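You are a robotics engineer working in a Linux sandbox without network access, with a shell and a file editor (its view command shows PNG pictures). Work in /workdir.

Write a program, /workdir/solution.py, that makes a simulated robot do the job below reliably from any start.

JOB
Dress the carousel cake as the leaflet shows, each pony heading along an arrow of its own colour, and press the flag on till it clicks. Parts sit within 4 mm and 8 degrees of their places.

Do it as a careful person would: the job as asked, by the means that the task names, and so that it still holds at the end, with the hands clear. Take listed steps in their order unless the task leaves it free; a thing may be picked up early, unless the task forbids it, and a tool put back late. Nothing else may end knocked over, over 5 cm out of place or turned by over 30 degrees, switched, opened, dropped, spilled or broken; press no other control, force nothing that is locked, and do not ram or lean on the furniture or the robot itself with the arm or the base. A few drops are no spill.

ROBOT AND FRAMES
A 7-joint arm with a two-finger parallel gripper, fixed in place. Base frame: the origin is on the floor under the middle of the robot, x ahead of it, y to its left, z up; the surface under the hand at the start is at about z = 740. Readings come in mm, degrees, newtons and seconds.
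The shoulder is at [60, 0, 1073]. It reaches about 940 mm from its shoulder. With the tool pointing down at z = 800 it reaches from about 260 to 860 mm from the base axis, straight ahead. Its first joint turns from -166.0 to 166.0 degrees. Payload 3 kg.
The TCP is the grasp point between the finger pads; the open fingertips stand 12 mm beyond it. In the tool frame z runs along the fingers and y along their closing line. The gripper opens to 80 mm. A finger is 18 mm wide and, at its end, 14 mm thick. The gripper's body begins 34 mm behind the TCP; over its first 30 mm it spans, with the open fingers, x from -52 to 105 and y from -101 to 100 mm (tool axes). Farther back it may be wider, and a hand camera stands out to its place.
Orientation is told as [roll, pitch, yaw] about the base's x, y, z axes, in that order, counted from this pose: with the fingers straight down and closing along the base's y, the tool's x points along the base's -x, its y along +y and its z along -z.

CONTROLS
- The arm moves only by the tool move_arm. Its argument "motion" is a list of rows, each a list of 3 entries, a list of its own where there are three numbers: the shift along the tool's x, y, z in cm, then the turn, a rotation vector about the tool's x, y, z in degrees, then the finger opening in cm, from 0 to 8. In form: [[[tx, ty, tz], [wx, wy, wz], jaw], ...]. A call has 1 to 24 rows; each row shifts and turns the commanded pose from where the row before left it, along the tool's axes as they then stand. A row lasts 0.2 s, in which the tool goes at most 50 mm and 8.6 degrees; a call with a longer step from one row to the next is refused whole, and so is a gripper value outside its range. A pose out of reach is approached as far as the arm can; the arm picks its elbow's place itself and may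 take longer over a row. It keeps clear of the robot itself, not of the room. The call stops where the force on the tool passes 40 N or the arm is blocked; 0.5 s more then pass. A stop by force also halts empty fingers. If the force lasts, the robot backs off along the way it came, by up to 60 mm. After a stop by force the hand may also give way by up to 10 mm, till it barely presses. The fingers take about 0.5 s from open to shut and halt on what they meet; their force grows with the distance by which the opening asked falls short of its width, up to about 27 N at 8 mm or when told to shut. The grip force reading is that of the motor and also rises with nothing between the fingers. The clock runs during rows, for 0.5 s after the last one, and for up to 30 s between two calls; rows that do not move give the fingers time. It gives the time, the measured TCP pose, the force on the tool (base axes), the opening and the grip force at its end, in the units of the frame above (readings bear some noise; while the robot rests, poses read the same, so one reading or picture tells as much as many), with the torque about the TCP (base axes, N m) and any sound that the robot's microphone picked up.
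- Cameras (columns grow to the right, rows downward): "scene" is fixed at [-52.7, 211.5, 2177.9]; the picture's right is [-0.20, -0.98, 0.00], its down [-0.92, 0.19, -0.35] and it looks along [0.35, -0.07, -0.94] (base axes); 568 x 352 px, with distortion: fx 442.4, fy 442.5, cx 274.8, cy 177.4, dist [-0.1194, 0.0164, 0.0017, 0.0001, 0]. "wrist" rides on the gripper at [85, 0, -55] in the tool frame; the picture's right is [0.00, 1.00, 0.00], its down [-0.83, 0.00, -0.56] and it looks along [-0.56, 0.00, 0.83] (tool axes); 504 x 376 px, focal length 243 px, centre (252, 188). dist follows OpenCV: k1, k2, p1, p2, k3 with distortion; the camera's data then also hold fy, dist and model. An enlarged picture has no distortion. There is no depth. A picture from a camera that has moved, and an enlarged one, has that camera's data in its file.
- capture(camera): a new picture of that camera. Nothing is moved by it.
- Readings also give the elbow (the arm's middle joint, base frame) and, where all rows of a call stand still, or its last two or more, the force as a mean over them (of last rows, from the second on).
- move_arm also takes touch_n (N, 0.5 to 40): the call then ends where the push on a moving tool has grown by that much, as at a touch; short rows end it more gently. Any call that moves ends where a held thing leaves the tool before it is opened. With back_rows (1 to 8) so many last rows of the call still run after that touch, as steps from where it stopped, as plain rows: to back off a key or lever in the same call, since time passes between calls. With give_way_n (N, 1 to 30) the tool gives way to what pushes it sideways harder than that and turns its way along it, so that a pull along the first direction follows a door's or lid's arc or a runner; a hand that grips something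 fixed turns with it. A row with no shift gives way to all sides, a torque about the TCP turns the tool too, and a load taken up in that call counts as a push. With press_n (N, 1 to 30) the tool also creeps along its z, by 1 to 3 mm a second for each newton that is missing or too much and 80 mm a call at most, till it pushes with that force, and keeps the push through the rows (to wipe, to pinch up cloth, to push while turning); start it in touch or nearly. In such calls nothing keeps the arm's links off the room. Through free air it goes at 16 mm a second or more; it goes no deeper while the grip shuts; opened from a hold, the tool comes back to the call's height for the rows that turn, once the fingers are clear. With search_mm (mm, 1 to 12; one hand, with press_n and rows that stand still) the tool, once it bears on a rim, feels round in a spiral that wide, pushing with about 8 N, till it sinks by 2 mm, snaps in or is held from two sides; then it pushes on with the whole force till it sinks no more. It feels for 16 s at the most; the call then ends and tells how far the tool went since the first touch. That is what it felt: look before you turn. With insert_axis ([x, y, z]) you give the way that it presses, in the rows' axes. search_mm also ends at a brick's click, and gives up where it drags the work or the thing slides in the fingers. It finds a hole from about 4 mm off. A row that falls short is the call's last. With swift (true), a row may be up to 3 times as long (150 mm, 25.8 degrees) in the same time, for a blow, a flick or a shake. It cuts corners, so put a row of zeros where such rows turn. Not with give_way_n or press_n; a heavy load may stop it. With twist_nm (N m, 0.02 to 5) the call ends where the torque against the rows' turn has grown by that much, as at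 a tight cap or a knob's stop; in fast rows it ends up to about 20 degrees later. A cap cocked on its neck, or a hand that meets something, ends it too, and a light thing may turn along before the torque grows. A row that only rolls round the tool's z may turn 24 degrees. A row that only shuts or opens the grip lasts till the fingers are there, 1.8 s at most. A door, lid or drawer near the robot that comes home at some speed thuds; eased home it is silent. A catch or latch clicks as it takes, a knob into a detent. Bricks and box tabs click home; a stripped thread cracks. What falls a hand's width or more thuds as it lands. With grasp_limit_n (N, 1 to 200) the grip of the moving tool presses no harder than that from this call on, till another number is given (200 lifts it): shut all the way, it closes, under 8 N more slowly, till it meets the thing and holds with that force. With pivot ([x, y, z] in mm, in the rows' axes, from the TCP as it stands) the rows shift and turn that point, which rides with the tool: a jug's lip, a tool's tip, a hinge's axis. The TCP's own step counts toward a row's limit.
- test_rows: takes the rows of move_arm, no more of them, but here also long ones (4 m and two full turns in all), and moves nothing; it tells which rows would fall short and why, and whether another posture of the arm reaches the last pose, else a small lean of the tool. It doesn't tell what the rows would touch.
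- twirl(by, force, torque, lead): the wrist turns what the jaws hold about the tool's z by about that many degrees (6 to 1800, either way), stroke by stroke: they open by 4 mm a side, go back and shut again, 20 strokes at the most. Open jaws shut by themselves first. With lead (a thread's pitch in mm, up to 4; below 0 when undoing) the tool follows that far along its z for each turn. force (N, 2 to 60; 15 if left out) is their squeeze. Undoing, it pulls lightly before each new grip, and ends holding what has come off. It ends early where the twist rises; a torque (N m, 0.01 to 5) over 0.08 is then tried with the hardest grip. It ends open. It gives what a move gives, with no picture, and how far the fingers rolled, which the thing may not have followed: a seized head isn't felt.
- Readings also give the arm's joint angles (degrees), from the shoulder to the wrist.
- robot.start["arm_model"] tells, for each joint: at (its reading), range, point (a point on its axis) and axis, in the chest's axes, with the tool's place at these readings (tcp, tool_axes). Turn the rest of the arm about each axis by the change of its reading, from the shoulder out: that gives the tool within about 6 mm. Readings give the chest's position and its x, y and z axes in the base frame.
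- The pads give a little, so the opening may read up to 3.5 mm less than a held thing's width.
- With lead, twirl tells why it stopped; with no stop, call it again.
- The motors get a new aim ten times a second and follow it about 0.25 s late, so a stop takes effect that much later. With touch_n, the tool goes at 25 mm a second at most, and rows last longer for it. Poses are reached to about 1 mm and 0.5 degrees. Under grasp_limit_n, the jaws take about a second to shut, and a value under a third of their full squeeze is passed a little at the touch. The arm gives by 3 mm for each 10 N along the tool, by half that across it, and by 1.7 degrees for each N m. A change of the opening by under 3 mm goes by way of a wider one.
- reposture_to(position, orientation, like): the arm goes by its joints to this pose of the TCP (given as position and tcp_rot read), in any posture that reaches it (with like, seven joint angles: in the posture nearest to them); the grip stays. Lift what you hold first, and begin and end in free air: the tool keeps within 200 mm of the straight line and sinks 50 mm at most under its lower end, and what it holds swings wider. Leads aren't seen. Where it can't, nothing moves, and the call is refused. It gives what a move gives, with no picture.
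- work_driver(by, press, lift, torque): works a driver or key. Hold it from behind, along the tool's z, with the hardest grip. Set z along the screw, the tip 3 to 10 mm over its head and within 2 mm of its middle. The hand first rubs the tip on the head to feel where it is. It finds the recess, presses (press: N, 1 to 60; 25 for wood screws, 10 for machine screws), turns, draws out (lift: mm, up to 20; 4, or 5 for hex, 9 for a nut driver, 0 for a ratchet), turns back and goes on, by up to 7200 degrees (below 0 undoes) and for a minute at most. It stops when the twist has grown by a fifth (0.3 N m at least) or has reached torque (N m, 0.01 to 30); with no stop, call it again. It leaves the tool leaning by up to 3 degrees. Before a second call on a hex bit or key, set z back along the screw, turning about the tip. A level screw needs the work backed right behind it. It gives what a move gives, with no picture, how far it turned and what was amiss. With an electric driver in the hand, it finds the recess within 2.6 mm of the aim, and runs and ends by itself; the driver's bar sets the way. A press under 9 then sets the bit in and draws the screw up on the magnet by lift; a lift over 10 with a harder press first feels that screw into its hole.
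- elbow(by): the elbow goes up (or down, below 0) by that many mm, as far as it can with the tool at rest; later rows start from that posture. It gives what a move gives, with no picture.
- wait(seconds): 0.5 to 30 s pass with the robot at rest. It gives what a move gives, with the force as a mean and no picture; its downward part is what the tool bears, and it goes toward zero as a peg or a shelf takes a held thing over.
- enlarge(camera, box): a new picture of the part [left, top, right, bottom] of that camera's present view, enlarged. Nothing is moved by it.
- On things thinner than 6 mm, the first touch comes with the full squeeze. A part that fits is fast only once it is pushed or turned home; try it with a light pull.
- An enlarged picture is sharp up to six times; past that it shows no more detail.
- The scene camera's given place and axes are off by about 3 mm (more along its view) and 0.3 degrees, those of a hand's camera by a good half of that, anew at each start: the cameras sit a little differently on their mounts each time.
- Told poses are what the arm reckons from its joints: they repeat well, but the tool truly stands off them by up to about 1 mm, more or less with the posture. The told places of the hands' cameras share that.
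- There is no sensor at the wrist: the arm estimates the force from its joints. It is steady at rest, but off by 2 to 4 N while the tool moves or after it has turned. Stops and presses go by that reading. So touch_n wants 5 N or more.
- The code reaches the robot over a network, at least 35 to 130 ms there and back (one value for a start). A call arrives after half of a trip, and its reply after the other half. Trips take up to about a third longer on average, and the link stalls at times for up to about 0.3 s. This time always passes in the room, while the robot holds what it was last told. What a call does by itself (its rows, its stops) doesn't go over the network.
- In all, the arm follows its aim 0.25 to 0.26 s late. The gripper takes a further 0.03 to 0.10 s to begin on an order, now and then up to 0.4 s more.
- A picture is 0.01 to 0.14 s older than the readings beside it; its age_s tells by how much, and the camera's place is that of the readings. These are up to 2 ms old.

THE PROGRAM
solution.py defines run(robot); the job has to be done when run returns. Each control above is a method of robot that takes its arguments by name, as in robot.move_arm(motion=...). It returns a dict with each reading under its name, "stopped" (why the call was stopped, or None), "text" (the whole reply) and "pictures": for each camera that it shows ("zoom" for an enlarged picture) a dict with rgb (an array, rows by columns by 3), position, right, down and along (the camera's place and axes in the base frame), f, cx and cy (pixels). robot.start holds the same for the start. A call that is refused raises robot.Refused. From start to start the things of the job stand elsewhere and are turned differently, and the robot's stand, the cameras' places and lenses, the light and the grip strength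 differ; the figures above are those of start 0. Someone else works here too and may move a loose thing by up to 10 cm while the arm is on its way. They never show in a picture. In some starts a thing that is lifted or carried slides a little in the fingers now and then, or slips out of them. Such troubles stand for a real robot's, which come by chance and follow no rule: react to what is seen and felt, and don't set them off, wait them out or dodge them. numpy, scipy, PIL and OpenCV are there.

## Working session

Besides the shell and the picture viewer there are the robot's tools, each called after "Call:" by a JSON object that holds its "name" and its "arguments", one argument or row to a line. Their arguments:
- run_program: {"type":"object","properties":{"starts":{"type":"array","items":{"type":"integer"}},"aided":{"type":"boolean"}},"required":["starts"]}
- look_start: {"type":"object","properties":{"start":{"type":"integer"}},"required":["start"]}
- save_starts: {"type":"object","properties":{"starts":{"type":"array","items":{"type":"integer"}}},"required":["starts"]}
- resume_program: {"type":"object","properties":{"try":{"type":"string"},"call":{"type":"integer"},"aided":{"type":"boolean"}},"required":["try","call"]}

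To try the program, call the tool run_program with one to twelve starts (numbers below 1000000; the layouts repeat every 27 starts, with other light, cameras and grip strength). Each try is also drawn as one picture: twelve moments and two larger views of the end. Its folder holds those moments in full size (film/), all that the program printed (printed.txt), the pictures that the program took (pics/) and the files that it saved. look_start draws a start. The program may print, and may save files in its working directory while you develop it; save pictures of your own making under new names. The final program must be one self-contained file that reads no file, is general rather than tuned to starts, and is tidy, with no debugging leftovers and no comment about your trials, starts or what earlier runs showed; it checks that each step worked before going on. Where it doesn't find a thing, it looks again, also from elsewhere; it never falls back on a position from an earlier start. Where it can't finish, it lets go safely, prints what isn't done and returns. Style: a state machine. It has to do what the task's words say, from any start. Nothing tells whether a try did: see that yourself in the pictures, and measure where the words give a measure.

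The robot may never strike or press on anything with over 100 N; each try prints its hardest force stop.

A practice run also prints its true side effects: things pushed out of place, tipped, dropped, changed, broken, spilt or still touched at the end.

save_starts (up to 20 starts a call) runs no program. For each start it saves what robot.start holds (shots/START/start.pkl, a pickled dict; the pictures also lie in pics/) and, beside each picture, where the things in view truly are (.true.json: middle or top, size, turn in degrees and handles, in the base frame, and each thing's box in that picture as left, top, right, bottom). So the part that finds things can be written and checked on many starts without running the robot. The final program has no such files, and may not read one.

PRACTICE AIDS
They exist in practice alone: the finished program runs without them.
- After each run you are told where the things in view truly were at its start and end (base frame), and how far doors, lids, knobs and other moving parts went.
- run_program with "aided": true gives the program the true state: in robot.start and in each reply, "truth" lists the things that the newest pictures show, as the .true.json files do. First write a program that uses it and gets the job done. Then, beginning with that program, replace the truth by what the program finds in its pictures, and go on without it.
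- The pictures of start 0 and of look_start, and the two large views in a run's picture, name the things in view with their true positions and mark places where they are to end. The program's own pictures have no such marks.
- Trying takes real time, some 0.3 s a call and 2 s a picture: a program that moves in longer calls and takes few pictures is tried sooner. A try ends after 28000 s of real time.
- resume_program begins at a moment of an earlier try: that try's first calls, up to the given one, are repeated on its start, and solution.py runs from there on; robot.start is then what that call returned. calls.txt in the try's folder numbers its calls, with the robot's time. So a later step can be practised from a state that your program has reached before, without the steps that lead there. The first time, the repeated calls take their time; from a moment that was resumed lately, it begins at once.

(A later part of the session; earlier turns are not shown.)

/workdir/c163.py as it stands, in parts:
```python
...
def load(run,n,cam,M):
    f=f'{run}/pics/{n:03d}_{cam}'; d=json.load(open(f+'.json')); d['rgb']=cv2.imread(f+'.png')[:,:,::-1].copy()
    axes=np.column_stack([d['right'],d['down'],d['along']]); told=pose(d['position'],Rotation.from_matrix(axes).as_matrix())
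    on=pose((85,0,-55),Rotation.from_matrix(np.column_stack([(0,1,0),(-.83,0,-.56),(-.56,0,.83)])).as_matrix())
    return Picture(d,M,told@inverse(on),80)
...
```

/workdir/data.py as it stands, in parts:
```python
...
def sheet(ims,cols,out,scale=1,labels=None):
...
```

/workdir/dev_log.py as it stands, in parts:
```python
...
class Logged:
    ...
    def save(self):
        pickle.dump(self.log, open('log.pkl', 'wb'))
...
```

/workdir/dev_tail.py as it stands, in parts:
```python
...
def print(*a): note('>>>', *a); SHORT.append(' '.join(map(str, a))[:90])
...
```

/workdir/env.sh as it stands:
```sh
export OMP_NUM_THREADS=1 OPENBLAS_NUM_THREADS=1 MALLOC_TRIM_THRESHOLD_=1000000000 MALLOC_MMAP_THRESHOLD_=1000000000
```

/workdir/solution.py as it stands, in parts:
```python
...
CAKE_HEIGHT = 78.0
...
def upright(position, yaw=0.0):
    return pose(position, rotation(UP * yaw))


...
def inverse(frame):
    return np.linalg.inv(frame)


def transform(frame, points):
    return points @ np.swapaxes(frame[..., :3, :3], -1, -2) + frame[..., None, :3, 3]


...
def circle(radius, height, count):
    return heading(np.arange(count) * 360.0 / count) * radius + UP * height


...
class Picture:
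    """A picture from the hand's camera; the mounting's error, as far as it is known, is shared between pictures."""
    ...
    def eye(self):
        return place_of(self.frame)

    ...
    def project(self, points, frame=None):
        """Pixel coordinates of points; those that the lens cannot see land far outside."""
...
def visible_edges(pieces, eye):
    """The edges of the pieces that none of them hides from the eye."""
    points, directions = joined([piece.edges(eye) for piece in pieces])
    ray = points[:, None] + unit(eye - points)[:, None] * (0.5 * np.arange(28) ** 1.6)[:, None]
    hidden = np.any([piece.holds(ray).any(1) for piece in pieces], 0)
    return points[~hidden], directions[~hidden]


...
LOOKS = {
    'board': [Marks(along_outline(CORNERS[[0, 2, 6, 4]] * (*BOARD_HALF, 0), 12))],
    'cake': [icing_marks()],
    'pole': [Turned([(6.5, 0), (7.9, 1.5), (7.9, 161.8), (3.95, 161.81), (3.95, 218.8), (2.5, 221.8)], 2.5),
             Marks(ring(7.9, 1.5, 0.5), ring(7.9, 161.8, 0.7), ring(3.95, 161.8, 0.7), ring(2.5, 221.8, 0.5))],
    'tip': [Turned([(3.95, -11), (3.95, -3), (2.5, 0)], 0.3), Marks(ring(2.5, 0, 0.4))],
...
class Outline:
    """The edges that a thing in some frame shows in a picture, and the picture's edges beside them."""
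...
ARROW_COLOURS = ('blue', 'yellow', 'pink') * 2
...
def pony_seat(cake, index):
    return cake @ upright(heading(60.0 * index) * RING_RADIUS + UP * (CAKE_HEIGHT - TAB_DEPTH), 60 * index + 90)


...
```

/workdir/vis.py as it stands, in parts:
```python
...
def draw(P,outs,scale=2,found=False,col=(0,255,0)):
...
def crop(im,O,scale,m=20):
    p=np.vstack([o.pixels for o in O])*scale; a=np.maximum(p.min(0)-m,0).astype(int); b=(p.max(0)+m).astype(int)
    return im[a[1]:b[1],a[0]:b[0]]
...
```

Call:
{"name": "run_program", "arguments": {
  "starts": [200,201,202,203,204,205,206,207,208,209,210,211]
}}

```text
start 200: the program ran to its end; ended at 724 s after 424 calls; force stops 0; side effects: none; picture: runs/047_start200/film.png
truly, at the start (base frame, mm): iced cake middle [565.0, 25.0, 791.0], turned -90.0 degrees; pink pony biscuit middle [480.0, 410.0, 782.0], turned -90.0 degrees; blue pony biscuit middle [560.0, 323.0, 782.0], turned -90.0 degrees; yellow pony biscuit middle [640.0, 410.0, 782.0], turned 90.0 degrees; pink pony biscuit middle [640.0, 323.0, 782.0], turned 90.0 degrees; blue pony biscuit middle [560.0, 410.0, 782.0], turned -90.0 degrees; yellow pony biscuit middle [480.0, 323.0, 782.0], turned -90.0 degrees; candy stick middle [480.0, 250.0, 819.0], turned -90.0 degrees; candy stick middle [560.0, 250.0, 819.0], turned -90.0 degrees; candy stick middle [640.0, 250.0, 819.0], turned -90.0 degrees; candy stick middle [480.0, 195.0, 819.0], turned -90.0 degrees; candy stick middle [560.0, 195.0, 819.0], turned -90.0 degrees; candy stick middle [640.0, 195.0, 819.0], turned -90.0 degrees; centre pole middle [652.0, -157.0, 863.0], turned -90.0 degrees; striped canopy middle [521.0, -289.0, 788.0], turned -94.0 degrees; wooden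 bead middle [436.0, -122.0, 762.0], turned -39.0 degrees
truly, at the end (base frame, mm): iced cake middle [565.0, 25.0, 791.0], turned -90.0 degrees; pink pony biscuit middle [530.0, 86.0, 846.0], turned -150.0 degrees; blue pony biscuit middle [496.0, 25.0, 846.0], turned -90.0 degrees; yellow pony biscuit middle [530.0, -35.0, 846.0], turned -30.0 degrees; candy stick middle [504.0, 60.0, 871.0], turned -124.0 degrees; candy stick middle [505.0, -10.0, 871.0], turned -123.0 degrees; striped canopy middle [565.0, 25.0, 958.0], turned -90.0 degrees; wooden bead middle [565.0, 25.0, 1004.0], turned -9.0 degrees; pennant flag middle [565.0, 10.0, 1049.0], turned -91.0 degrees
The carousel is dressed and the flag has clicked.

start 201: the program ran to its end; ended at 781 s after 450 calls; force stops 0; side effects: none; picture: runs/047_start201/film.png
truly, at the start (base frame, mm): iced cake middle [311.0, 488.0, 791.0], turned -45.0 degrees; pink pony biscuit middle [-21.0, 700.0, 782.0], turned -45.0 degrees; blue pony biscuit middle [97.0, 695.0, 782.0], turned -45.0 degrees; yellow pony biscuit middle [92.0, 813.0, 782.0], turned 135.0 degrees; pink pony biscuit middle [154.0, 752.0, 782.0], turned 135.0 degrees; blue pony biscuit middle [36.0, 757.0, 782.0], turned -45.0 degrees; yellow pony biscuit middle [40.0, 639.0, 782.0], turned -45.0 degrees; candy stick middle [92.0, 587.0, 819.0], turned -45.0 degrees; candy stick middle [149.0, 643.0, 819.0], turned -45.0 degrees; candy stick middle [205.0, 700.0, 819.0], turned -45.0 degrees; candy stick middle [131.0, 548.0, 819.0], turned -45.0 degrees; candy stick middle [188.0, 605.0, 819.0], turned -45.0 degrees; candy stick middle [244.0, 661.0, 819.0], turned -45.0 degrees; centre pole middle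 [501.0, 421.0, 863.0], turned -45.0 degrees; striped canopy middle [566.0, 276.0, 788.0], turned -45.0 degrees; wooden bead middle [428.0, 216.0, 762.0], turned 52.0 degrees
truly, at the end (base frame, mm): iced cake middle [311.0, 488.0, 791.0], turned -45.0 degrees; pink pony biscuit middle [244.0, 506.0, 846.0], turned -105.0 degrees; pink pony biscuit middle [379.0, 470.0, 846.0], turned 75.0 degrees; blue pony biscuit middle [262.0, 438.0, 846.0], turned -45.0 degrees; yellow pony biscuit middle [330.0, 420.0, 846.0], turned 15.0 degrees; candy stick middle [361.0, 438.0, 871.0], turned -47.0 degrees; candy stick middle [244.0, 470.0, 871.0], turned -17.0 degrees; candy stick middle [293.0, 421.0, 871.0], turned -78.0 degrees; centre pole middle [312.0, 488.0, 915.0], turned -30.0 degrees; striped canopy middle [312.0, 488.0, 958.0], turned 15.0 degrees; wooden bead middle [312.0, 488.0, 1004.0], turned 66.0 degrees; pennant flag middle [322.0, 477.0, 1049.0], turned -45.0 degrees
The carousel is dressed and the flag has clicked.

start 202: the program ran to its end; ended at 730 s after 445 calls; force stops 0; side effects: none; picture: runs/047_start202/film.png
truly, at the start (base frame, mm): iced cake middle [273.0, 376.0, 791.0], turned -45.0 degrees; pink pony biscuit middle [-59.0, 588.0, 782.0], turned -45.0 degrees; blue pony biscuit middle [59.0, 583.0, 782.0], turned -45.0 degrees; yellow pony biscuit middle [54.0, 701.0, 782.0], turned 135.0 degrees; pink pony biscuit middle [115.0, 639.0, 782.0], turned 135.0 degrees; blue pony biscuit middle [-3.0, 644.0, 782.0], turned -45.0 degrees; yellow pony biscuit middle [2.0, 526.0, 782.0], turned -45.0 degrees; candy stick middle [54.0, 475.0, 819.0], turned -45.0 degrees; candy stick middle [110.0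, 531.0, 819.0], turned -45.0 degrees; candy stick middle [167.0, 588.0, 819.0], turned -45.0 degrees; candy stick middle [93.0, 436.0, 819.0], turned -45.0 degrees; candy stick middle [149.0, 492.0, 819.0], turned -45.0 degrees; candy stick middle [206.0, 549.0, 819.0], turned -45.0 degrees; centre pole middle [464.0, 309.0, 863.0], turned -45.0 degrees; striped canopy middle [494.0, 76.0, 788.0], turned 160.0 degrees; wooden bead middle [425.0, 239.0, 762.0], turned -98.0 degrees
truly, at the end (base frame, mm): iced cake middle [273.0, 376.0, 791.0], turned -45.0 degrees; pink pony biscuit middle [206.0, 395.0, 846.0], turned -105.0 degrees; blue pony biscuit middle [225.0, 326.0, 846.0], turned -45.0 degrees; yellow pony biscuit middle [292.0, 308.0, 846.0], turned 15.0 degrees; candy stick middle [206.0, 357.0, 871.0], turned -48.0 degrees; candy stick middle [255.0, 308.0, 871.0], turned -49.0 degrees; striped canopy middle [274.0, 376.0, 958.0], turned -165.0 degrees; wooden bead middle [274.0, 376.0, 1004.0], turned -113.0 degrees; pennant flag middle [285.0, 366.0, 1049.0], turned -45.0 degrees
The carousel is dressed and the flag has clicked.

start 203: the program ran to its end; ended at 746 s after 453 calls; force stops 0; side effects: none; picture: runs/047_start203/film.png
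truly, at the start (base frame, mm): iced cake middle [565.0, 75.0, 791.0], turned -90.0 degrees; pink pony biscuit middle [480.0, 460.0, 782.0], turned -90.0 degrees; blue pony biscuit middle [560.0, 373.0, 782.0], turned -90.0 degrees; yellow pony biscuit middle [640.0, 460.0, 782.0], turned 90.0 degrees; pink pony biscuit middle [640.0, 373.0, 782.0], turned 90.0 degrees; blue pony biscuit middle [560.0, 460.0, 782.0], turned -90.0 degrees; yellow pony biscuit middle [480.0, 373.0, 782.0], turned -90.0 degrees; candy stick middle [480.0, 300.0, 819.0], turned -90.0 degrees; candy stick middle [560.0, 300.0, 819.0], turned -90.0 degrees; candy stick middle [640.0, 300.0, 819.0], turned -90.0 degrees; candy stick middle [480.0, 245.0, 819.0], turned -90.0 degrees; candy stick middle [560.0, 245.0, 819.0], turned -90.0 degrees; candy stick middle [640.0, 245.0, 819.0], turned -90.0 degrees; centre pole middle [652.0, -107.0, 863.0], turned -90.0 degrees; striped canopy middle [528.0, -329.0, 788.0], turned -120.0 degrees; wooden bead middle [573.0, -81.0, 762.0], turned -109.0 degrees
truly, at the end (base frame, mm): iced cake middle [565.0, 75.0, 791.0], turned -90.0 degrees; pink pony biscuit middle [531.0, 135.0, 846.0], turned -150.0 degrees; blue pony biscuit middle [495.0, 74.0, 846.0], turned -90.0 degrees; yellow pony biscuit middle [530.0, 15.0, 846.0], turned -30.0 degrees; candy stick middle [504.0, 110.0, 871.0], turned -62.0 degrees; candy stick middle [504.0, 40.0, 871.0], turned -123.0 degrees; striped canopy middle [566.0, 75.0, 958.0], turned -90.0 degrees; wooden bead middle [565.0, 75.0, 1004.0], turned -84.0 degrees; pennant flag middle [565.0, 60.0, 1049.0], turned -90.0 degrees
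The carousel is dressed and the flag has clicked.

start 204: the program ran to its end; ended at 726 s after 446 calls; force stops 0; side effects: none; picture: runs/047_start204/film.png
truly, at the start (base frame, mm): iced cake middle [276.0, 453.0, 791.0], turned -45.0 degrees; pink pony biscuit middle [-57.0, 665.0, 782.0], turned -45.0 degrees; blue pony biscuit middle [62.0, 660.0, 782.0], turned -45.0 degrees; yellow pony biscuit middle [57.0, 778.0, 782.0], turned 135.0 degrees; pink pony biscuit middle [118.0, 716.0, 782.0], turned 135.0 degrees; blue pony biscuit middle [0.0, 721.0, 782.0], turned -45.0 degrees; yellow pony biscuit middle [5.0, 603.0, 782.0], turned -45.0 degrees; candy stick middle [57.0, 552.0, 819.0], turned -45.0 degrees; candy stick middle [113.0, 608.0, 819.0], turned -45.0 degrees; candy stick middle [170.0, 665.0, 819.0], turned -45.0 degrees; candy stick middle [96.0, 513.0, 819.0], turned -45.0 degrees; candy stick middle [152.0, 569.0, 819.0], turned -45.0 degrees; candy stick middle [209.0, 626.0, 819.0], turned -45.0 degrees; centre pole middle [466.0, 385.0, 863.0], turned -45.0 degrees; striped canopy middle [561.0, 199.0, 788.0], turned 138.0 degrees; wooden bead middle [388.0, 356.0, 762.0], turned 170.0 degrees
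truly, at the end (base frame, mm): iced cake middle [276.0, 453.0, 791.0], turned -45.0 degrees; pink pony biscuit middle [208.0, 471.0, 846.0], turned -105.0 degrees; blue pony biscuit middle [226.0, 404.0, 846.0], turned -45.0 degrees; yellow pony biscuit middle [293.0, 385.0, 846.0], turned 15.0 degrees; candy stick middle [258.0, 385.0, 871.0], turned -80.0 degrees; candy stick middle [209.0, 434.0, 871.0], turned -47.0 degrees; striped canopy middle [275.0, 453.0, 958.0], turned -165.0 degrees; wooden bead middle [276.0, 452.0, 1004.0], turned 155.0 degrees; pennant flag middle [286.0, 442.0, 1049.0], turned -45.0 degrees
The carousel is dressed and the flag has clicked.

start 205: the program ran to its end; ended at 745 s after 440 calls; force stops 0; side effects: none; picture: runs/047_start205/film.png
truly, at the start (base frame, mm): iced cake middle [318.0, 337.0, 791.0], turned -45.0 degrees; pink pony biscuit middle [-16.0, 548.0, 782.0], turned -45.0 degrees; blue pony biscuit middle [103.0, 544.0, 782.0], turned -45.0 degrees; yellow pony biscuit middle [97.0, 662.0, 782.0], turned 135.0 degrees; pink pony biscuit middle [159.0, 600.0, 782.0], turned 135.0 degrees; blue pony biscuit middle [41.0, 605.0, 782.0], turned -45.0 degrees; yellow pony biscuit middle [46.0, 487.0, 782.0], turned -45.0 degrees; candy stick middle [98.0, 435.0, 819.0], turned -45.0 degrees; candy stick middle [154.0, 492.0, 819.0], turned -45.0 degrees; candy stick middle [211.0, 549.0, 819.0], turned -45.0 degrees; candy stick middle [137.0, 397.0, 819.0], turned -45.0 degrees; candy stick middle [193.0, 453.0, 819.0], turned -45.0 degrees; candy stick middle [250.0, 510.0, 819.0], turned -45.0 degrees; centre pole middle [508.0, 271.0, 863.0], turned -45.0 degrees; striped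 canopy middle [590.0, 74.0, 788.0], turned 77.0 degrees; wooden bead middle [371.0, 522.0, 750.0], turned -15.0 degrees
truly, at the end (base frame, mm): iced cake middle [318.0, 337.0, 791.0], turned -45.0 degrees; pink pony biscuit middle [250.0, 355.0, 846.0], turned -105.0 degrees; blue pony biscuit middle [268.0, 288.0, 846.0], turned -45.0 degrees; yellow pony biscuit middle [337.0, 270.0, 846.0], turned 15.0 degrees; pink pony biscuit middle [386.0, 320.0, 846.0], turned 75.0 degrees; candy stick middle [250.0, 319.0, 871.0], turned -47.0 degrees; candy stick middle [299.0, 270.0, 871.0], turned -77.0 degrees; candy stick middle [367.0, 288.0, 871.0], turned -47.0 degrees; centre pole middle [318.0, 337.0, 915.0], turned -30.0 degrees; striped canopy middle [318.0, 337.0, 958.0], turned 135.0 degrees; wooden bead middle [318.0, 337.0, 1004.0], turned 1.0 degrees; pennant flag middle [329.0, 327.0, 1049.0], turned -45.0 degrees
GRASP, bead: the fingers met something
The carousel is dressed and the flag has clicked.

start 206: the program ran to its end; ended at 671 s after 423 calls; force stops 0; side effects: none; picture: runs/047_start206/film.png
truly, at the start (base frame, mm): iced cake middle [276.0, 382.0, 791.0], turned -45.0 degrees; pink pony biscuit middle [-57.0, 594.0, 782.0], turned -45.0 degrees; blue pony biscuit middle [62.0, 589.0, 782.0], turned -45.0 degrees; yellow pony biscuit middle [57.0, 707.0, 782.0], turned 135.0 degrees; pink pony biscuit middle [118.0, 646.0, 782.0], turned 135.0 degrees; blue pony biscuit middle [0.0, 651.0, 782.0], turned -45.0 degrees; yellow pony biscuit middle [5.0, 532.0, 782.0], turned -45.0 degrees; candy stick middle [57.0, 481.0, 819.0], turned -45.0 degrees; candy stick middle [113.0, 537.0, 819.0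], turned -45.0 degrees; candy stick middle [170.0, 594.0, 819.0], turned -45.0 degrees; candy stick middle [96.0, 442.0, 819.0], turned -45.0 degrees; candy stick middle [152.0, 499.0, 819.0], turned -45.0 degrees; candy stick middle [209.0, 555.0, 819.0], turned -45.0 degrees; centre pole middle [466.0, 315.0, 863.0], turned -45.0 degrees; striped canopy middle [530.0, 170.0, 788.0], turned -45.0 degrees; wooden bead middle [327.0, 129.0, 762.0], turned -54.0 degrees
truly, at the end (base frame, mm): iced cake middle [276.0, 382.0, 791.0], turned -45.0 degrees; pink pony biscuit middle [208.0, 400.0, 846.0], turned -105.0 degrees; blue pony biscuit middle [227.0, 332.0, 846.0], turned -45.0 degrees; yellow pony biscuit middle [294.0, 314.0, 846.0], turned 15.0 degrees; candy stick middle [258.0, 315.0, 871.0], turned -77.0 degrees; candy stick middle [208.0, 364.0, 871.0], turned -77.0 degrees; striped canopy middle [276.0, 383.0, 958.0], turned 15.0 degrees; wooden bead middle [276.0, 383.0, 1004.0], turned -53.0 degrees; pennant flag middle [287.0, 372.0, 1049.0], turned -45.0 degrees
The carousel is dressed and the flag has clicked.

start 207: the program ran to its end; ended at 813 s after 486 calls; force stops 0; side effects: none; picture: runs/047_start207/film.png
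truly, at the start (base frame, mm): iced cake middle [276.0, 523.0, 791.0], turned -45.0 degrees; pink pony biscuit middle [-57.0, 735.0, 782.0], turned -45.0 degrees; blue pony biscuit middle [62.0, 730.0, 782.0], turned -45.0 degrees; yellow pony biscuit middle [57.0, 849.0, 782.0], turned 135.0 degrees; pink pony biscuit middle [118.0, 787.0, 782.0], turned 135.0 degrees; blue pony biscuit middle [0.0, 792.0, 782.0], turned -45.0 degrees; yellow pony biscuit middle [5.0, 674.0, 782.0], turned -45.0 degrees; candy stick middle [57.0, 622.0, 819.0], turned -45.0 degrees; candy stick middle [113.0, 679.0, 819.0], turned -45.0 degrees; candy stick middle [170.0, 735.0, 819.0], turned -45.0 degrees; candy stick middle [96.0, 583.0, 819.0], turned -45.0 degrees; candy stick middle [152.0, 640.0, 819.0], turned -45.0 degrees; candy stick middle [209.0, 696.0, 819.0], turned -45.0 degrees; centre pole middle [466.0, 456.0, 863.0], turned -45.0 degrees; striped canopy middle [530.0, 311.0, 788.0], turned -45.0 degrees; wooden bead middle [346.0, 298.0, 762.0], turned 33.0 degrees
truly, at the end (base frame, mm): iced cake middle [276.0, 523.0, 791.0], turned -45.0 degrees; pink pony biscuit middle [208.0, 542.0, 846.0], turned -105.0 degrees; blue pony biscuit middle [226.0, 474.0, 846.0], turned -45.0 degrees; yellow pony biscuit middle [294.0, 456.0, 846.0], turned 15.0 degrees; candy stick middle [258.0, 456.0, 871.0], turned -75.0 degrees; candy stick middle [208.0, 505.0, 871.0], turned -45.0 degrees; striped canopy middle [275.0, 523.0, 958.0], turned 15.0 degrees; wooden bead middle [276.0, 524.0, 1004.0], turned 79.0 degrees; pennant flag middle [286.0, 513.0, 1049.0], turned -45.0 degrees
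The carousel is dressed and the flag has clicked.

start 208: the program ran to its end; ended at 842 s after 520 calls; force stops 0; side effects: none; picture: runs/047_start208/film.png
truly, at the start (base frame, mm): iced cake middle [347.0, 523.0, 791.0], turned -45.0 degrees; pink pony biscuit middle [14.0, 735.0, 782.0], turned -45.0 degrees; blue pony biscuit middle [132.0, 730.0, 782.0], turned -45.0 degrees; yellow pony biscuit middle [127.0, 849.0, 782.0], turned 135.0 degrees; pink pony biscuit middle [189.0, 787.0, 782.0], turned 135.0 degrees; blue pony biscuit middle [71.0, 792.0, 782.0], turned -45.0 degrees; yellow pony biscuit middle [76.0, 674.0, 782.0], turned -45.0 degrees; candy stick middle [127.0, 622.0, 819.0], turned -45.0 degrees; candy stick middle [184.0, 679.0, 819.0], turned -45.0 degrees; candy stick middle [241.0, 735.0, 819.0], turned -45.0 degrees; candy stick middle [166.0, 583.0, 819.0], turned -45.0 degrees; candy stick middle [223.0, 640.0, 819.0], turned -45.0 degrees; candy stick middle [279.0, 696.0, 819.0], turned -45.0 degrees; centre pole middle [537.0, 456.0, 863.0], turned -45.0 degrees; striped canopy middle [586.0, 258.0, 788.0], turned 157.0 degrees; wooden bead middle [547.0, 498.0, 762.0], turned 115.0 degrees
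truly, at the end (base frame, mm): iced cake middle [347.0, 523.0, 791.0], turned -45.0 degrees; pink pony biscuit middle [279.0, 542.0, 846.0], turned -105.0 degrees; blue pony biscuit middle [297.0, 473.0, 846.0], turned -45.0 degrees; yellow pony biscuit middle [364.0, 455.0, 846.0], turned 15.0 degrees; candy stick middle [279.0, 505.0, 871.0], turned -48.0 degrees; candy stick middle [329.0, 455.0, 871.0], turned -47.0 degrees; striped canopy middle [348.0, 523.0, 958.0], turned -165.0 degrees; wooden bead middle [347.0, 523.0, 1004.0], turned 84.0 degrees; pennant flag middle [358.0, 512.0, 1049.0], turned -44.0 degrees
LIFT, stick: the part has slid too far to be carried
The carousel is dressed and the flag has clicked.

start 209: the program ran to its end; ended at 739 s after 449 calls; force stops 0; side effects: none; picture: runs/047_start209/film.png
truly, at the start (base frame, mm): iced cake middle [415.0, 175.0, 791.0], turned -90.0 degrees; pink pony biscuit middle [330.0, 560.0, 782.0], turned -90.0 degrees; blue pony biscuit middle [410.0, 473.0, 782.0], turned -90.0 degrees; yellow pony biscuit middle [490.0, 560.0, 782.0], turned 90.0 degrees; pink pony biscuit middle [490.0, 473.0, 782.0], turned 90.0 degrees; blue pony biscuit middle [410.0, 560.0, 782.0], turned -90.0 degrees; yellow pony biscuit middle [330.0, 473.0, 782.0], turned -90.0 degrees; candy stick middle [330.0, 400.0, 819.0], turned -90.0 degrees; candy stick middle [410.0, 400.0, 819.0], turned -90.0 degrees; candy stick middle [490.0, 400.0, 819.0], turned -90.0 degrees; candy stick middle [330.0, 345.0, 819.0], turned -90.0 degrees; candy stick middle [410.0, 345.0, 819.0], turned -90.0 degrees; candy stick middle [490.0, 345.0, 819.0], turned -90.0 degrees; centre pole middle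 [502.0, -7.0, 863.0], turned -90.0 degrees; striped canopy middle [455.0, -181.0, 788.0], turned 176.0 degrees; wooden bead middle [581.0, 154.0, 750.0], turned -64.0 degrees
truly, at the end (base frame, mm): iced cake middle [415.0, 175.0, 791.0], turned -90.0 degrees; pink pony biscuit middle [380.0, 236.0, 846.0], turned -150.0 degrees; blue pony biscuit middle [345.0, 176.0, 846.0], turned -90.0 degrees; yellow pony biscuit middle [380.0, 114.0, 846.0], turned -30.0 degrees; candy stick middle [354.0, 210.0, 871.0], turned -94.0 degrees; candy stick middle [354.0, 140.0, 871.0], turned -122.0 degrees; striped canopy middle [415.0, 176.0, 958.0], turned -90.0 degrees; wooden bead middle [416.0, 176.0, 1004.0], turned -80.0 degrees; pennant flag middle [416.0, 160.0, 1049.0], turned -89.0 degrees
The carousel is dressed and the flag has clicked.

start 210: the program ran to its end; ended at 744 s after 443 calls; force stops 0; side effects: none; picture: runs/047_start210/film.png
truly, at the start (base frame, mm): iced cake middle [347.0, 452.0, 791.0], turned -45.0 degrees; pink pony biscuit middle [14.0, 665.0, 782.0], turned -45.0 degrees; blue pony biscuit middle [132.0, 660.0, 782.0], turned -45.0 degrees; yellow pony biscuit middle [127.0, 778.0, 782.0], turned 135.0 degrees; pink pony biscuit middle [189.0, 716.0, 782.0], turned 135.0 degrees; blue pony biscuit middle [71.0, 721.0, 782.0], turned -45.0 degrees; yellow pony biscuit middle [76.0, 603.0, 782.0], turned -45.0 degrees; candy stick middle [127.0, 552.0, 819.0], turned -45.0 degrees; candy stick middle [184.0, 608.0, 819.0], turned -45.0 degrees; candy stick middle [241.0, 665.0, 819.0], turned -45.0 degrees; candy stick middle [166.0, 513.0, 819.0], turned -45.0 degrees; candy stick middle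 [223.0, 569.0, 819.0], turned -45.0 degrees; candy stick middle [279.0, 626.0, 819.0], turned -45.0 degrees; centre pole middle [537.0, 385.0, 863.0], turned -45.0 degrees; striped canopy middle [636.0, 164.0, 788.0], turned -165.0 degrees; wooden bead middle [477.0, 351.0, 762.0], turned -2.0 degrees
truly, at the end (base frame, mm): iced cake middle [347.0, 452.0, 791.0], turned -45.0 degrees; pink pony biscuit middle [279.0, 470.0, 846.0], turned -105.0 degrees; blue pony biscuit middle [298.0, 403.0, 846.0], turned -45.0 degrees; yellow pony biscuit middle [365.0, 385.0, 846.0], turned 15.0 degrees; candy stick middle [279.0, 435.0, 871.0], turned -47.0 degrees; candy stick middle [328.0, 384.0, 871.0], turned -107.0 degrees; striped canopy middle [347.0, 453.0, 958.0], turned -105.0 degrees; wooden bead middle [348.0, 452.0, 1004.0], turned 25.0 degrees; pennant flag middle [358.0, 442.0, 1049.0], turned -45.0 degrees
The carousel is dressed and the flag has clicked.

start 211: the program ran to its end; ended at 762 s after 460 calls; force stops 0; side effects: none; picture: runs/047_start211/film.png
truly, at the start (base frame, mm): iced cake middle [515.0, 175.0, 791.0], turned -90.0 degrees; pink pony biscuit middle [430.0, 560.0, 782.0], turned -90.0 degrees; blue pony biscuit middle [510.0, 473.0, 782.0], turned -90.0 degrees; yellow pony biscuit middle [590.0, 560.0, 782.0], turned 90.0 degrees; pink pony biscuit middle [590.0, 473.0, 782.0], turned 90.0 degrees; blue pony biscuit middle [510.0, 560.0, 782.0], turned -90.0 degrees; yellow pony biscuit middle [430.0, 473.0, 782.0], turned -90.0 degrees; candy stick middle [430.0, 400.0, 819.0], turned -90.0 degrees; candy stick middle [510.0, 400.0, 819.0], turned -90.0 degrees; candy stick middle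 [590.0, 400.0, 819.0], turned -90.0 degrees; candy stick middle [430.0, 345.0, 819.0], turned -90.0 degrees; candy stick middle [510.0, 345.0, 819.0], turned -90.0 degrees; candy stick middle [590.0, 345.0, 819.0], turned -90.0 degrees; centre pole middle [602.0, -7.0, 863.0], turned -90.0 degrees; striped canopy middle [545.0, -155.0, 788.0], turned -90.0 degrees; wooden bead middle [392.0, -85.0, 762.0], turned 86.0 degrees
truly, at the end (base frame, mm): iced cake middle [515.0, 175.0, 791.0], turned -90.0 degrees; pink pony biscuit middle [479.0, 236.0, 846.0], turned -150.0 degrees; blue pony biscuit middle [444.0, 175.0, 846.0], turned -90.0 degrees; yellow pony biscuit middle [479.0, 114.0, 846.0], turned -30.0 degrees; candy stick middle [454.0, 210.0, 871.0], turned -91.0 degrees; candy stick middle [455.0, 140.0, 871.0], turned -121.0 degrees; striped canopy middle [515.0, 175.0, 958.0], turned -90.0 degrees; wooden bead middle [515.0, 176.0, 1004.0], turned 85.0 degrees; pennant flag middle [515.0, 160.0, 1049.0], turned -90.0 degrees
APPROACH, canopy: the part is not where it was seen
The carousel is dressed and the flag has clicked.
```

```bash
cd /workdir; . ./env.sh; cmp solution.py cand_047.py && cp solution.py good_047.py; ls runs/047_start200 runs/047_start200/film; python3 -c "
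from PIL import Image; import glob
for f in sorted(glob.glob('runs/047_start200/film/*'))[-3:]+['runs/047_start200/film.png']: print(f, Image.open(f).size)"; for s in 200 201 202 203 204 205 206 207 208 209 210 211; do grep -ciE "thud|crack" runs/047_start$s/calls.txt; done | tr '\n' ' '; tail -3 runs/047_start200/calls.txt; cat tile.py
```

```text
runs/047_start200:
calls.txt
film
film.png
pics
printed.txt
solution.py

runs/047_start200/film:
00_0s.png
01_24s.png
02_74s.png
03_103s.png
04_139s.png
05_177s.png
06_224s.png
07_284s.png
08_361s.png
09_473s.png
10_584s.png
11_724s.png
runs/047_start200/film/09_473s.png (640, 400)
runs/047_start200/film/10_584s.png (640, 400)
runs/047_start200/film/11_724s.png (640, 400)
runs/047_start200/film.png (1280, 1000)
0 0 0 0 0 0 0 0 0 0 0 0 422 720.5 s reposture_to
423 722.2 s reposture_to
424 723.7 s move_arm
import sys,cv2,numpy as np,os
out=sys.argv[1]; cols=int(sys.argv[2]); sc=float(sys.argv[3])
ims=[]
for f in sys.argv[4:]:
    im=cv2.imread(f)
    if sc!=1: im=cv2.resize(im,None,fx=sc,fy=sc,interpolation=cv2.INTER_CUBIC if sc>1 else cv2.INTER_AREA)
    cv2.putText(im,os.path.basename(f)[:-4],(3,12),0,0.45,(0,255,0),1)
    ims.append(im)
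H=max(i.shape[0] for i in ims);W=max(i.shape[1] for i in ims)
ims=[cv2.copyMakeBorder(i,0,H-i.shape[0],0,W-i.shape[1],0) for i in ims]
while len(ims)%cols: ims.append(ims[0]*0)
cv2.imwrite(out,np.vstack([np.hstack(ims[i:i+cols]) for i in range(0,len(ims),cols)]))
```

View /workdir/runs/047_start208/film.png

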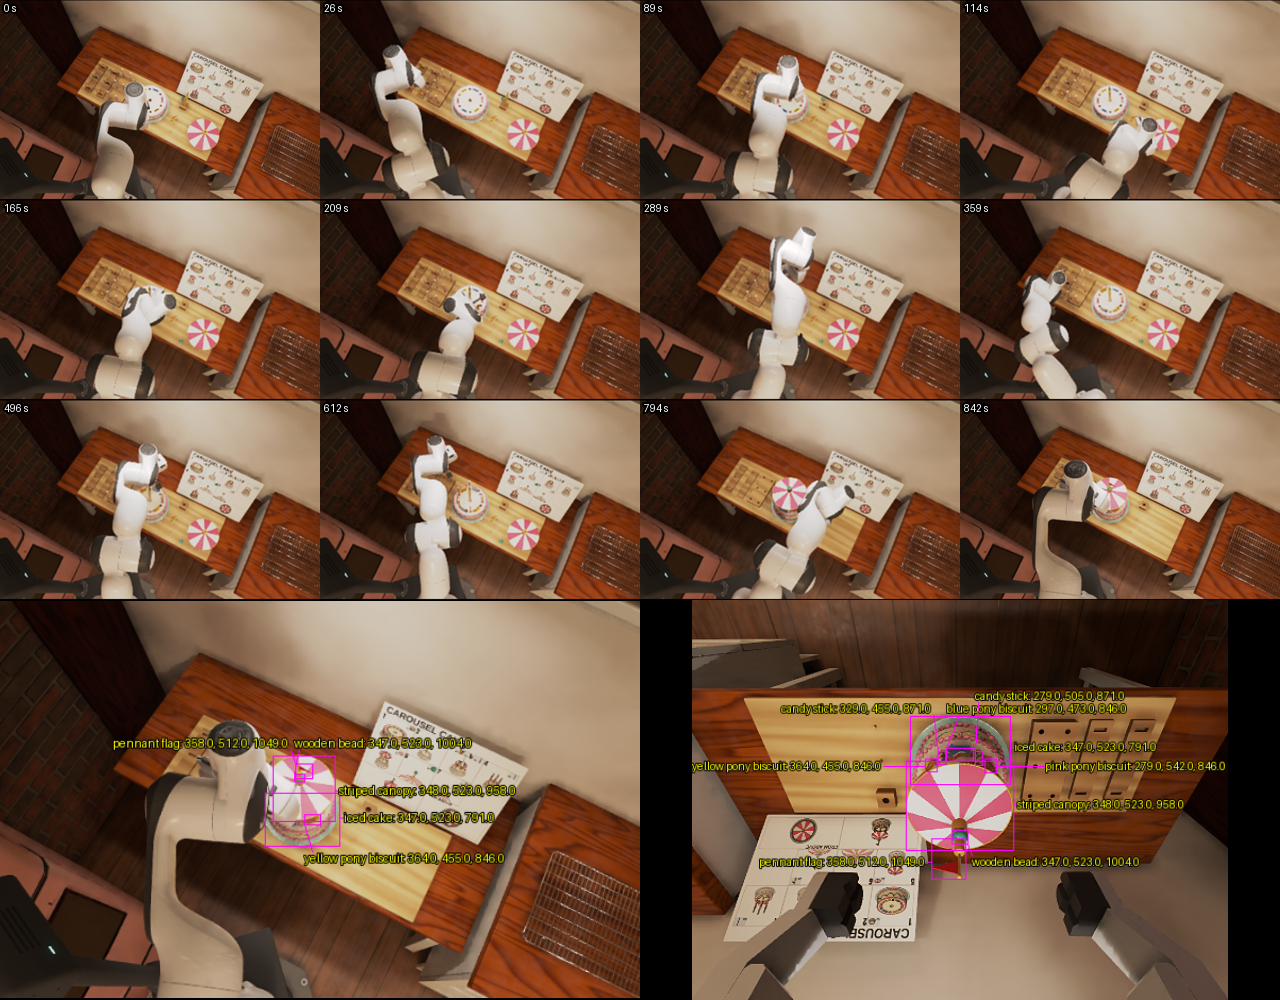

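```bash
cd /workdir; . ./env.sh; cat > endcheck.py <<'E'
from vis import *
CAKES={200:(565,25,0),201:(311,488,45),202:(273,376,45),203:(565,75,0),204:(276,453,45),205:(318,337,45),206:(276,382,45),207:(276,523,45),208:(347,523,45),209:(415,175,0),210:(347,452,45),211:(515,175,0)}
ims=[];labs=[]
for s,(x,y,a) in CAKES.items():
    cake=upright((x,y,752),a); best=None
    for f in sorted(glob.glob(f'runs/047_start{s}/pics/*_zoom.json'),key=lambda f:int(os.path.basename(f).split('_')[0])):
        d=json.load(open(f)); d['rgb']=cv2.imread(f[:-5]+'.png')[:,:,::-1].copy()
        p=Picture(d,np.eye(4),np.eye(4),30); px=p.project(transform(cake,circle(90,CAKE_HEIGHT,12)))
        if (px>-15).all() and (px<p.size+15).all() and np.ptp(px[:,0])>0.5*p.size[0] and p.eye[2]<1150: best=(f,p)
    f,p=best; im=draw(p,[],1)
    for i in range(6):
        o=Outline.__new__(Outline); fr=pony_seat(cake,i)
        pts,_=visible_edges(LOOKS['pony'][:1],transform(inverse(fr),p.eye[None])[0])
        col={'pink':(255,0,255),'blue':(0,160,255),'yellow':(255,255,0)}[ARROW_COLOURS[i]]
        for q in p.project(transform(fr,pts[::2])): cv2.circle(im,tuple(np.round(q).astype(int)),1,col,-1)
    ims.append(im); labs.append(f'{s} {os.path.basename(f)[:-10]}')
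sheet(ims,4,'pics/s.png',0.95,labs)
E
python3 endcheck.py; for s in 200 201 202 203 204 205 206 207 208 209 210 211; do cmp runs/047_start$s/solution.py solution.py; done; python3 tile.py pics/e.png 4 0.7 $(for s in 200 201 202 203 204 205 206 207 208 209 210 211; do python3 -c "
from PIL import Image
Image.open('runs/047_start$s/film.png').crop((690,600,1230,1000)).save('/tmp/end$s.png'); print('/tmp/end$s.png')"; done)
```

```text
(no output)
```

View /workdir/pics/s.png

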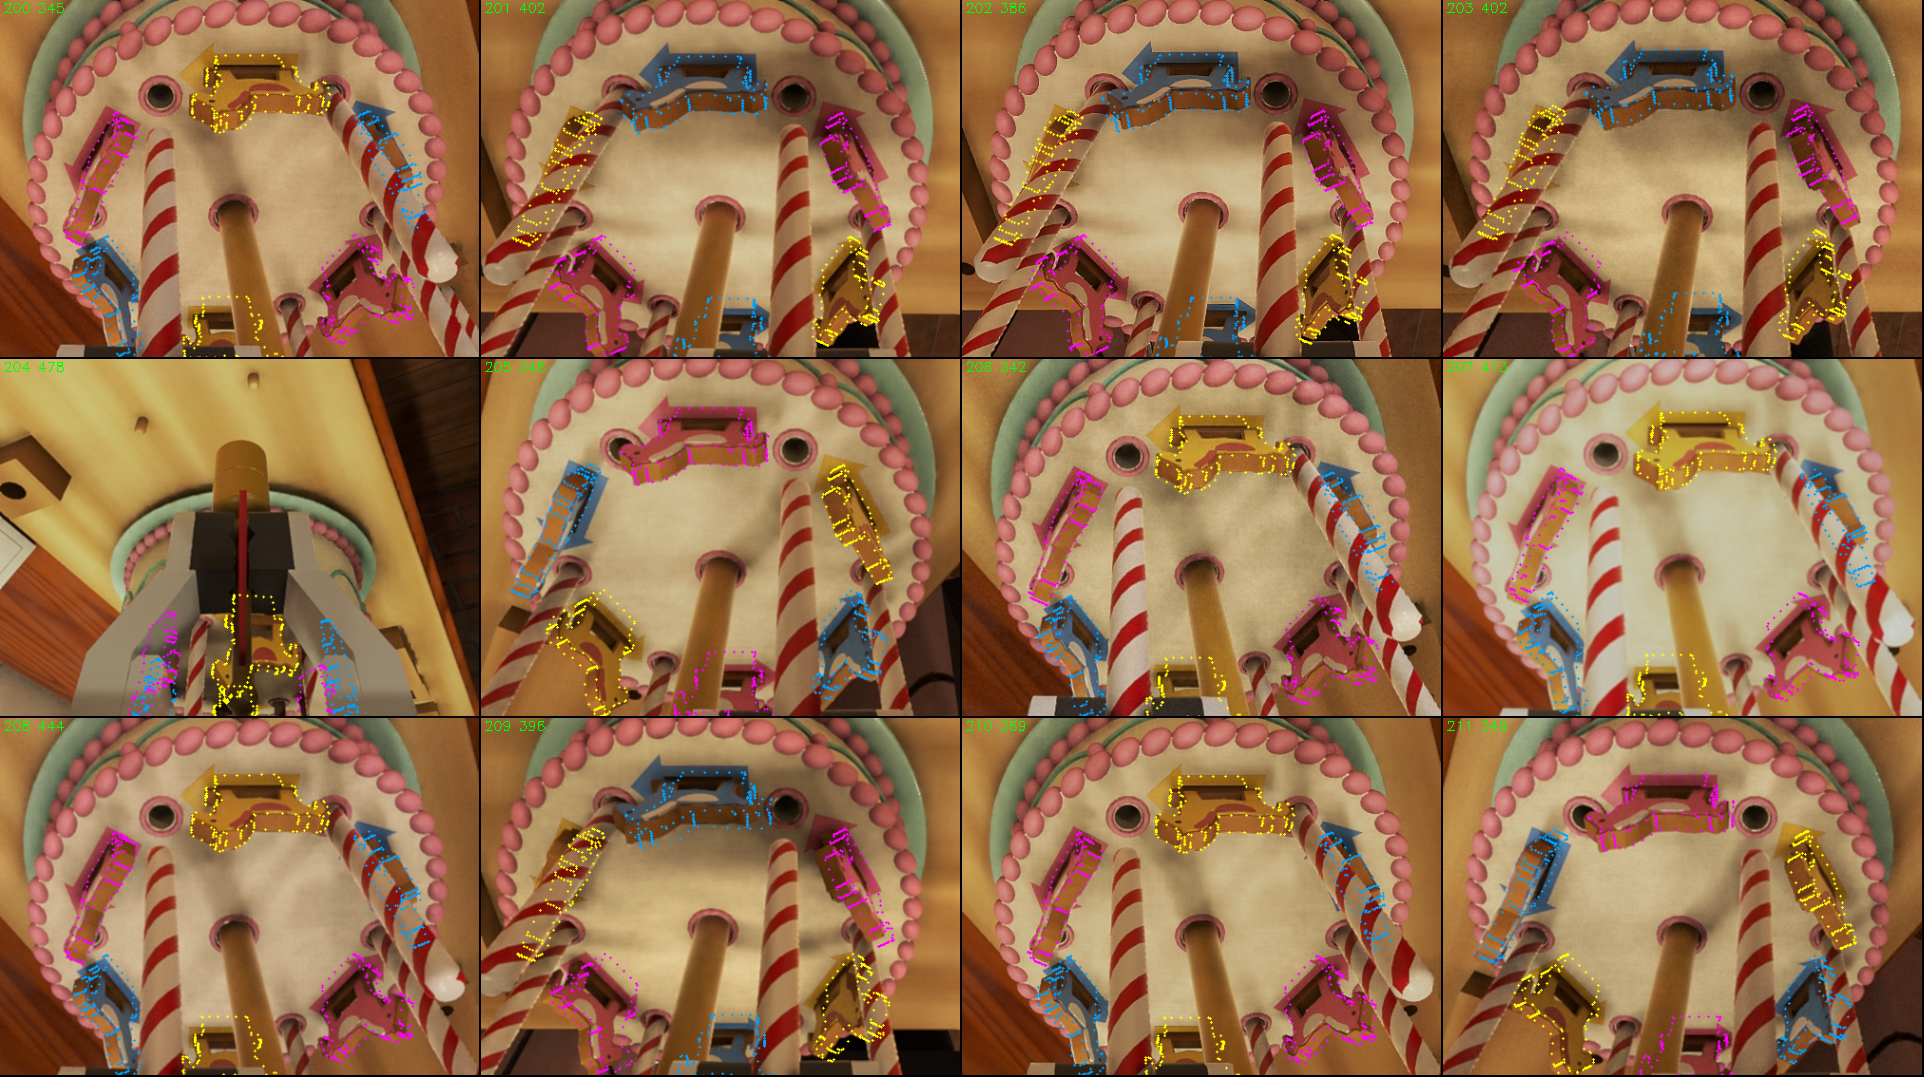

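View /workdir/pics/e.png

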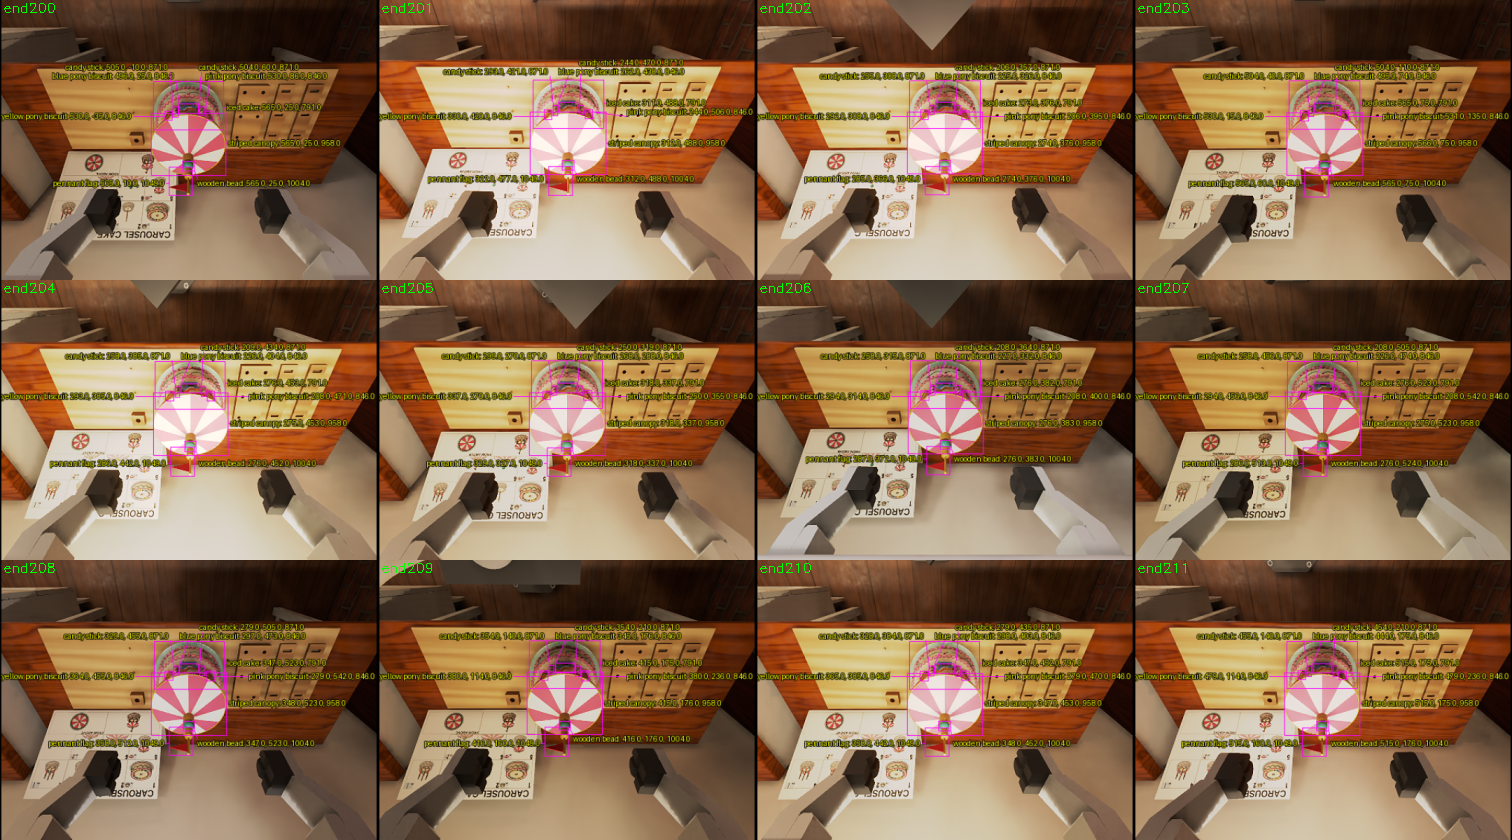

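```bash
cd /workdir; . ./env.sh; sed -e 's/for s,(x,y,a) in CAKES.items():/for s,(x,y,a) in [(204,CAKES[204])]:/' -e 's/and p.eye\[2\]<1150/and p.eye[2]<1150 and int(os.path.basename(f).split("_")[0])<420/' -e "s/sheet(ims,4,'pics\/s.png',0.95/sheet(ims,1,'pics\/s.png',1.4/" endcheck.py > endcheck2.py; python3 endcheck2.py; cmp solution.py good_047.py && echo same; grep -nE "#.*(start [0-9]|trial|run [0-9]|earlier)" solution.py; head -20 solution.py
```

```text
same
"""Dress the carousel cake: pole, ponies, candy sticks, canopy, bead and flag, in the leaflet's order.

Lengths are in mm and angles in degrees, in the robot's base frame unless a name says otherwise.
"""
import copy
import enum
import functools
import itertools

import cv2
import numpy as np
from scipy import ndimage
from scipy.spatial.transform import Rotation

# ----------------------------------------------------------------------------------------------
# Sizes of the kit
# ----------------------------------------------------------------------------------------------
TABLE_Z = 740.0
BOARD_THICKNESS = 12.0
BOARD_HALF = (143.0, 440.0)
```

View /workdir/pics/s.png

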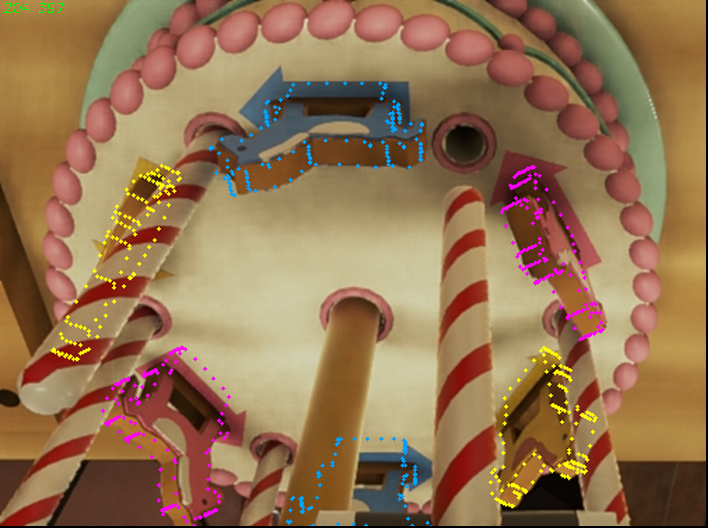

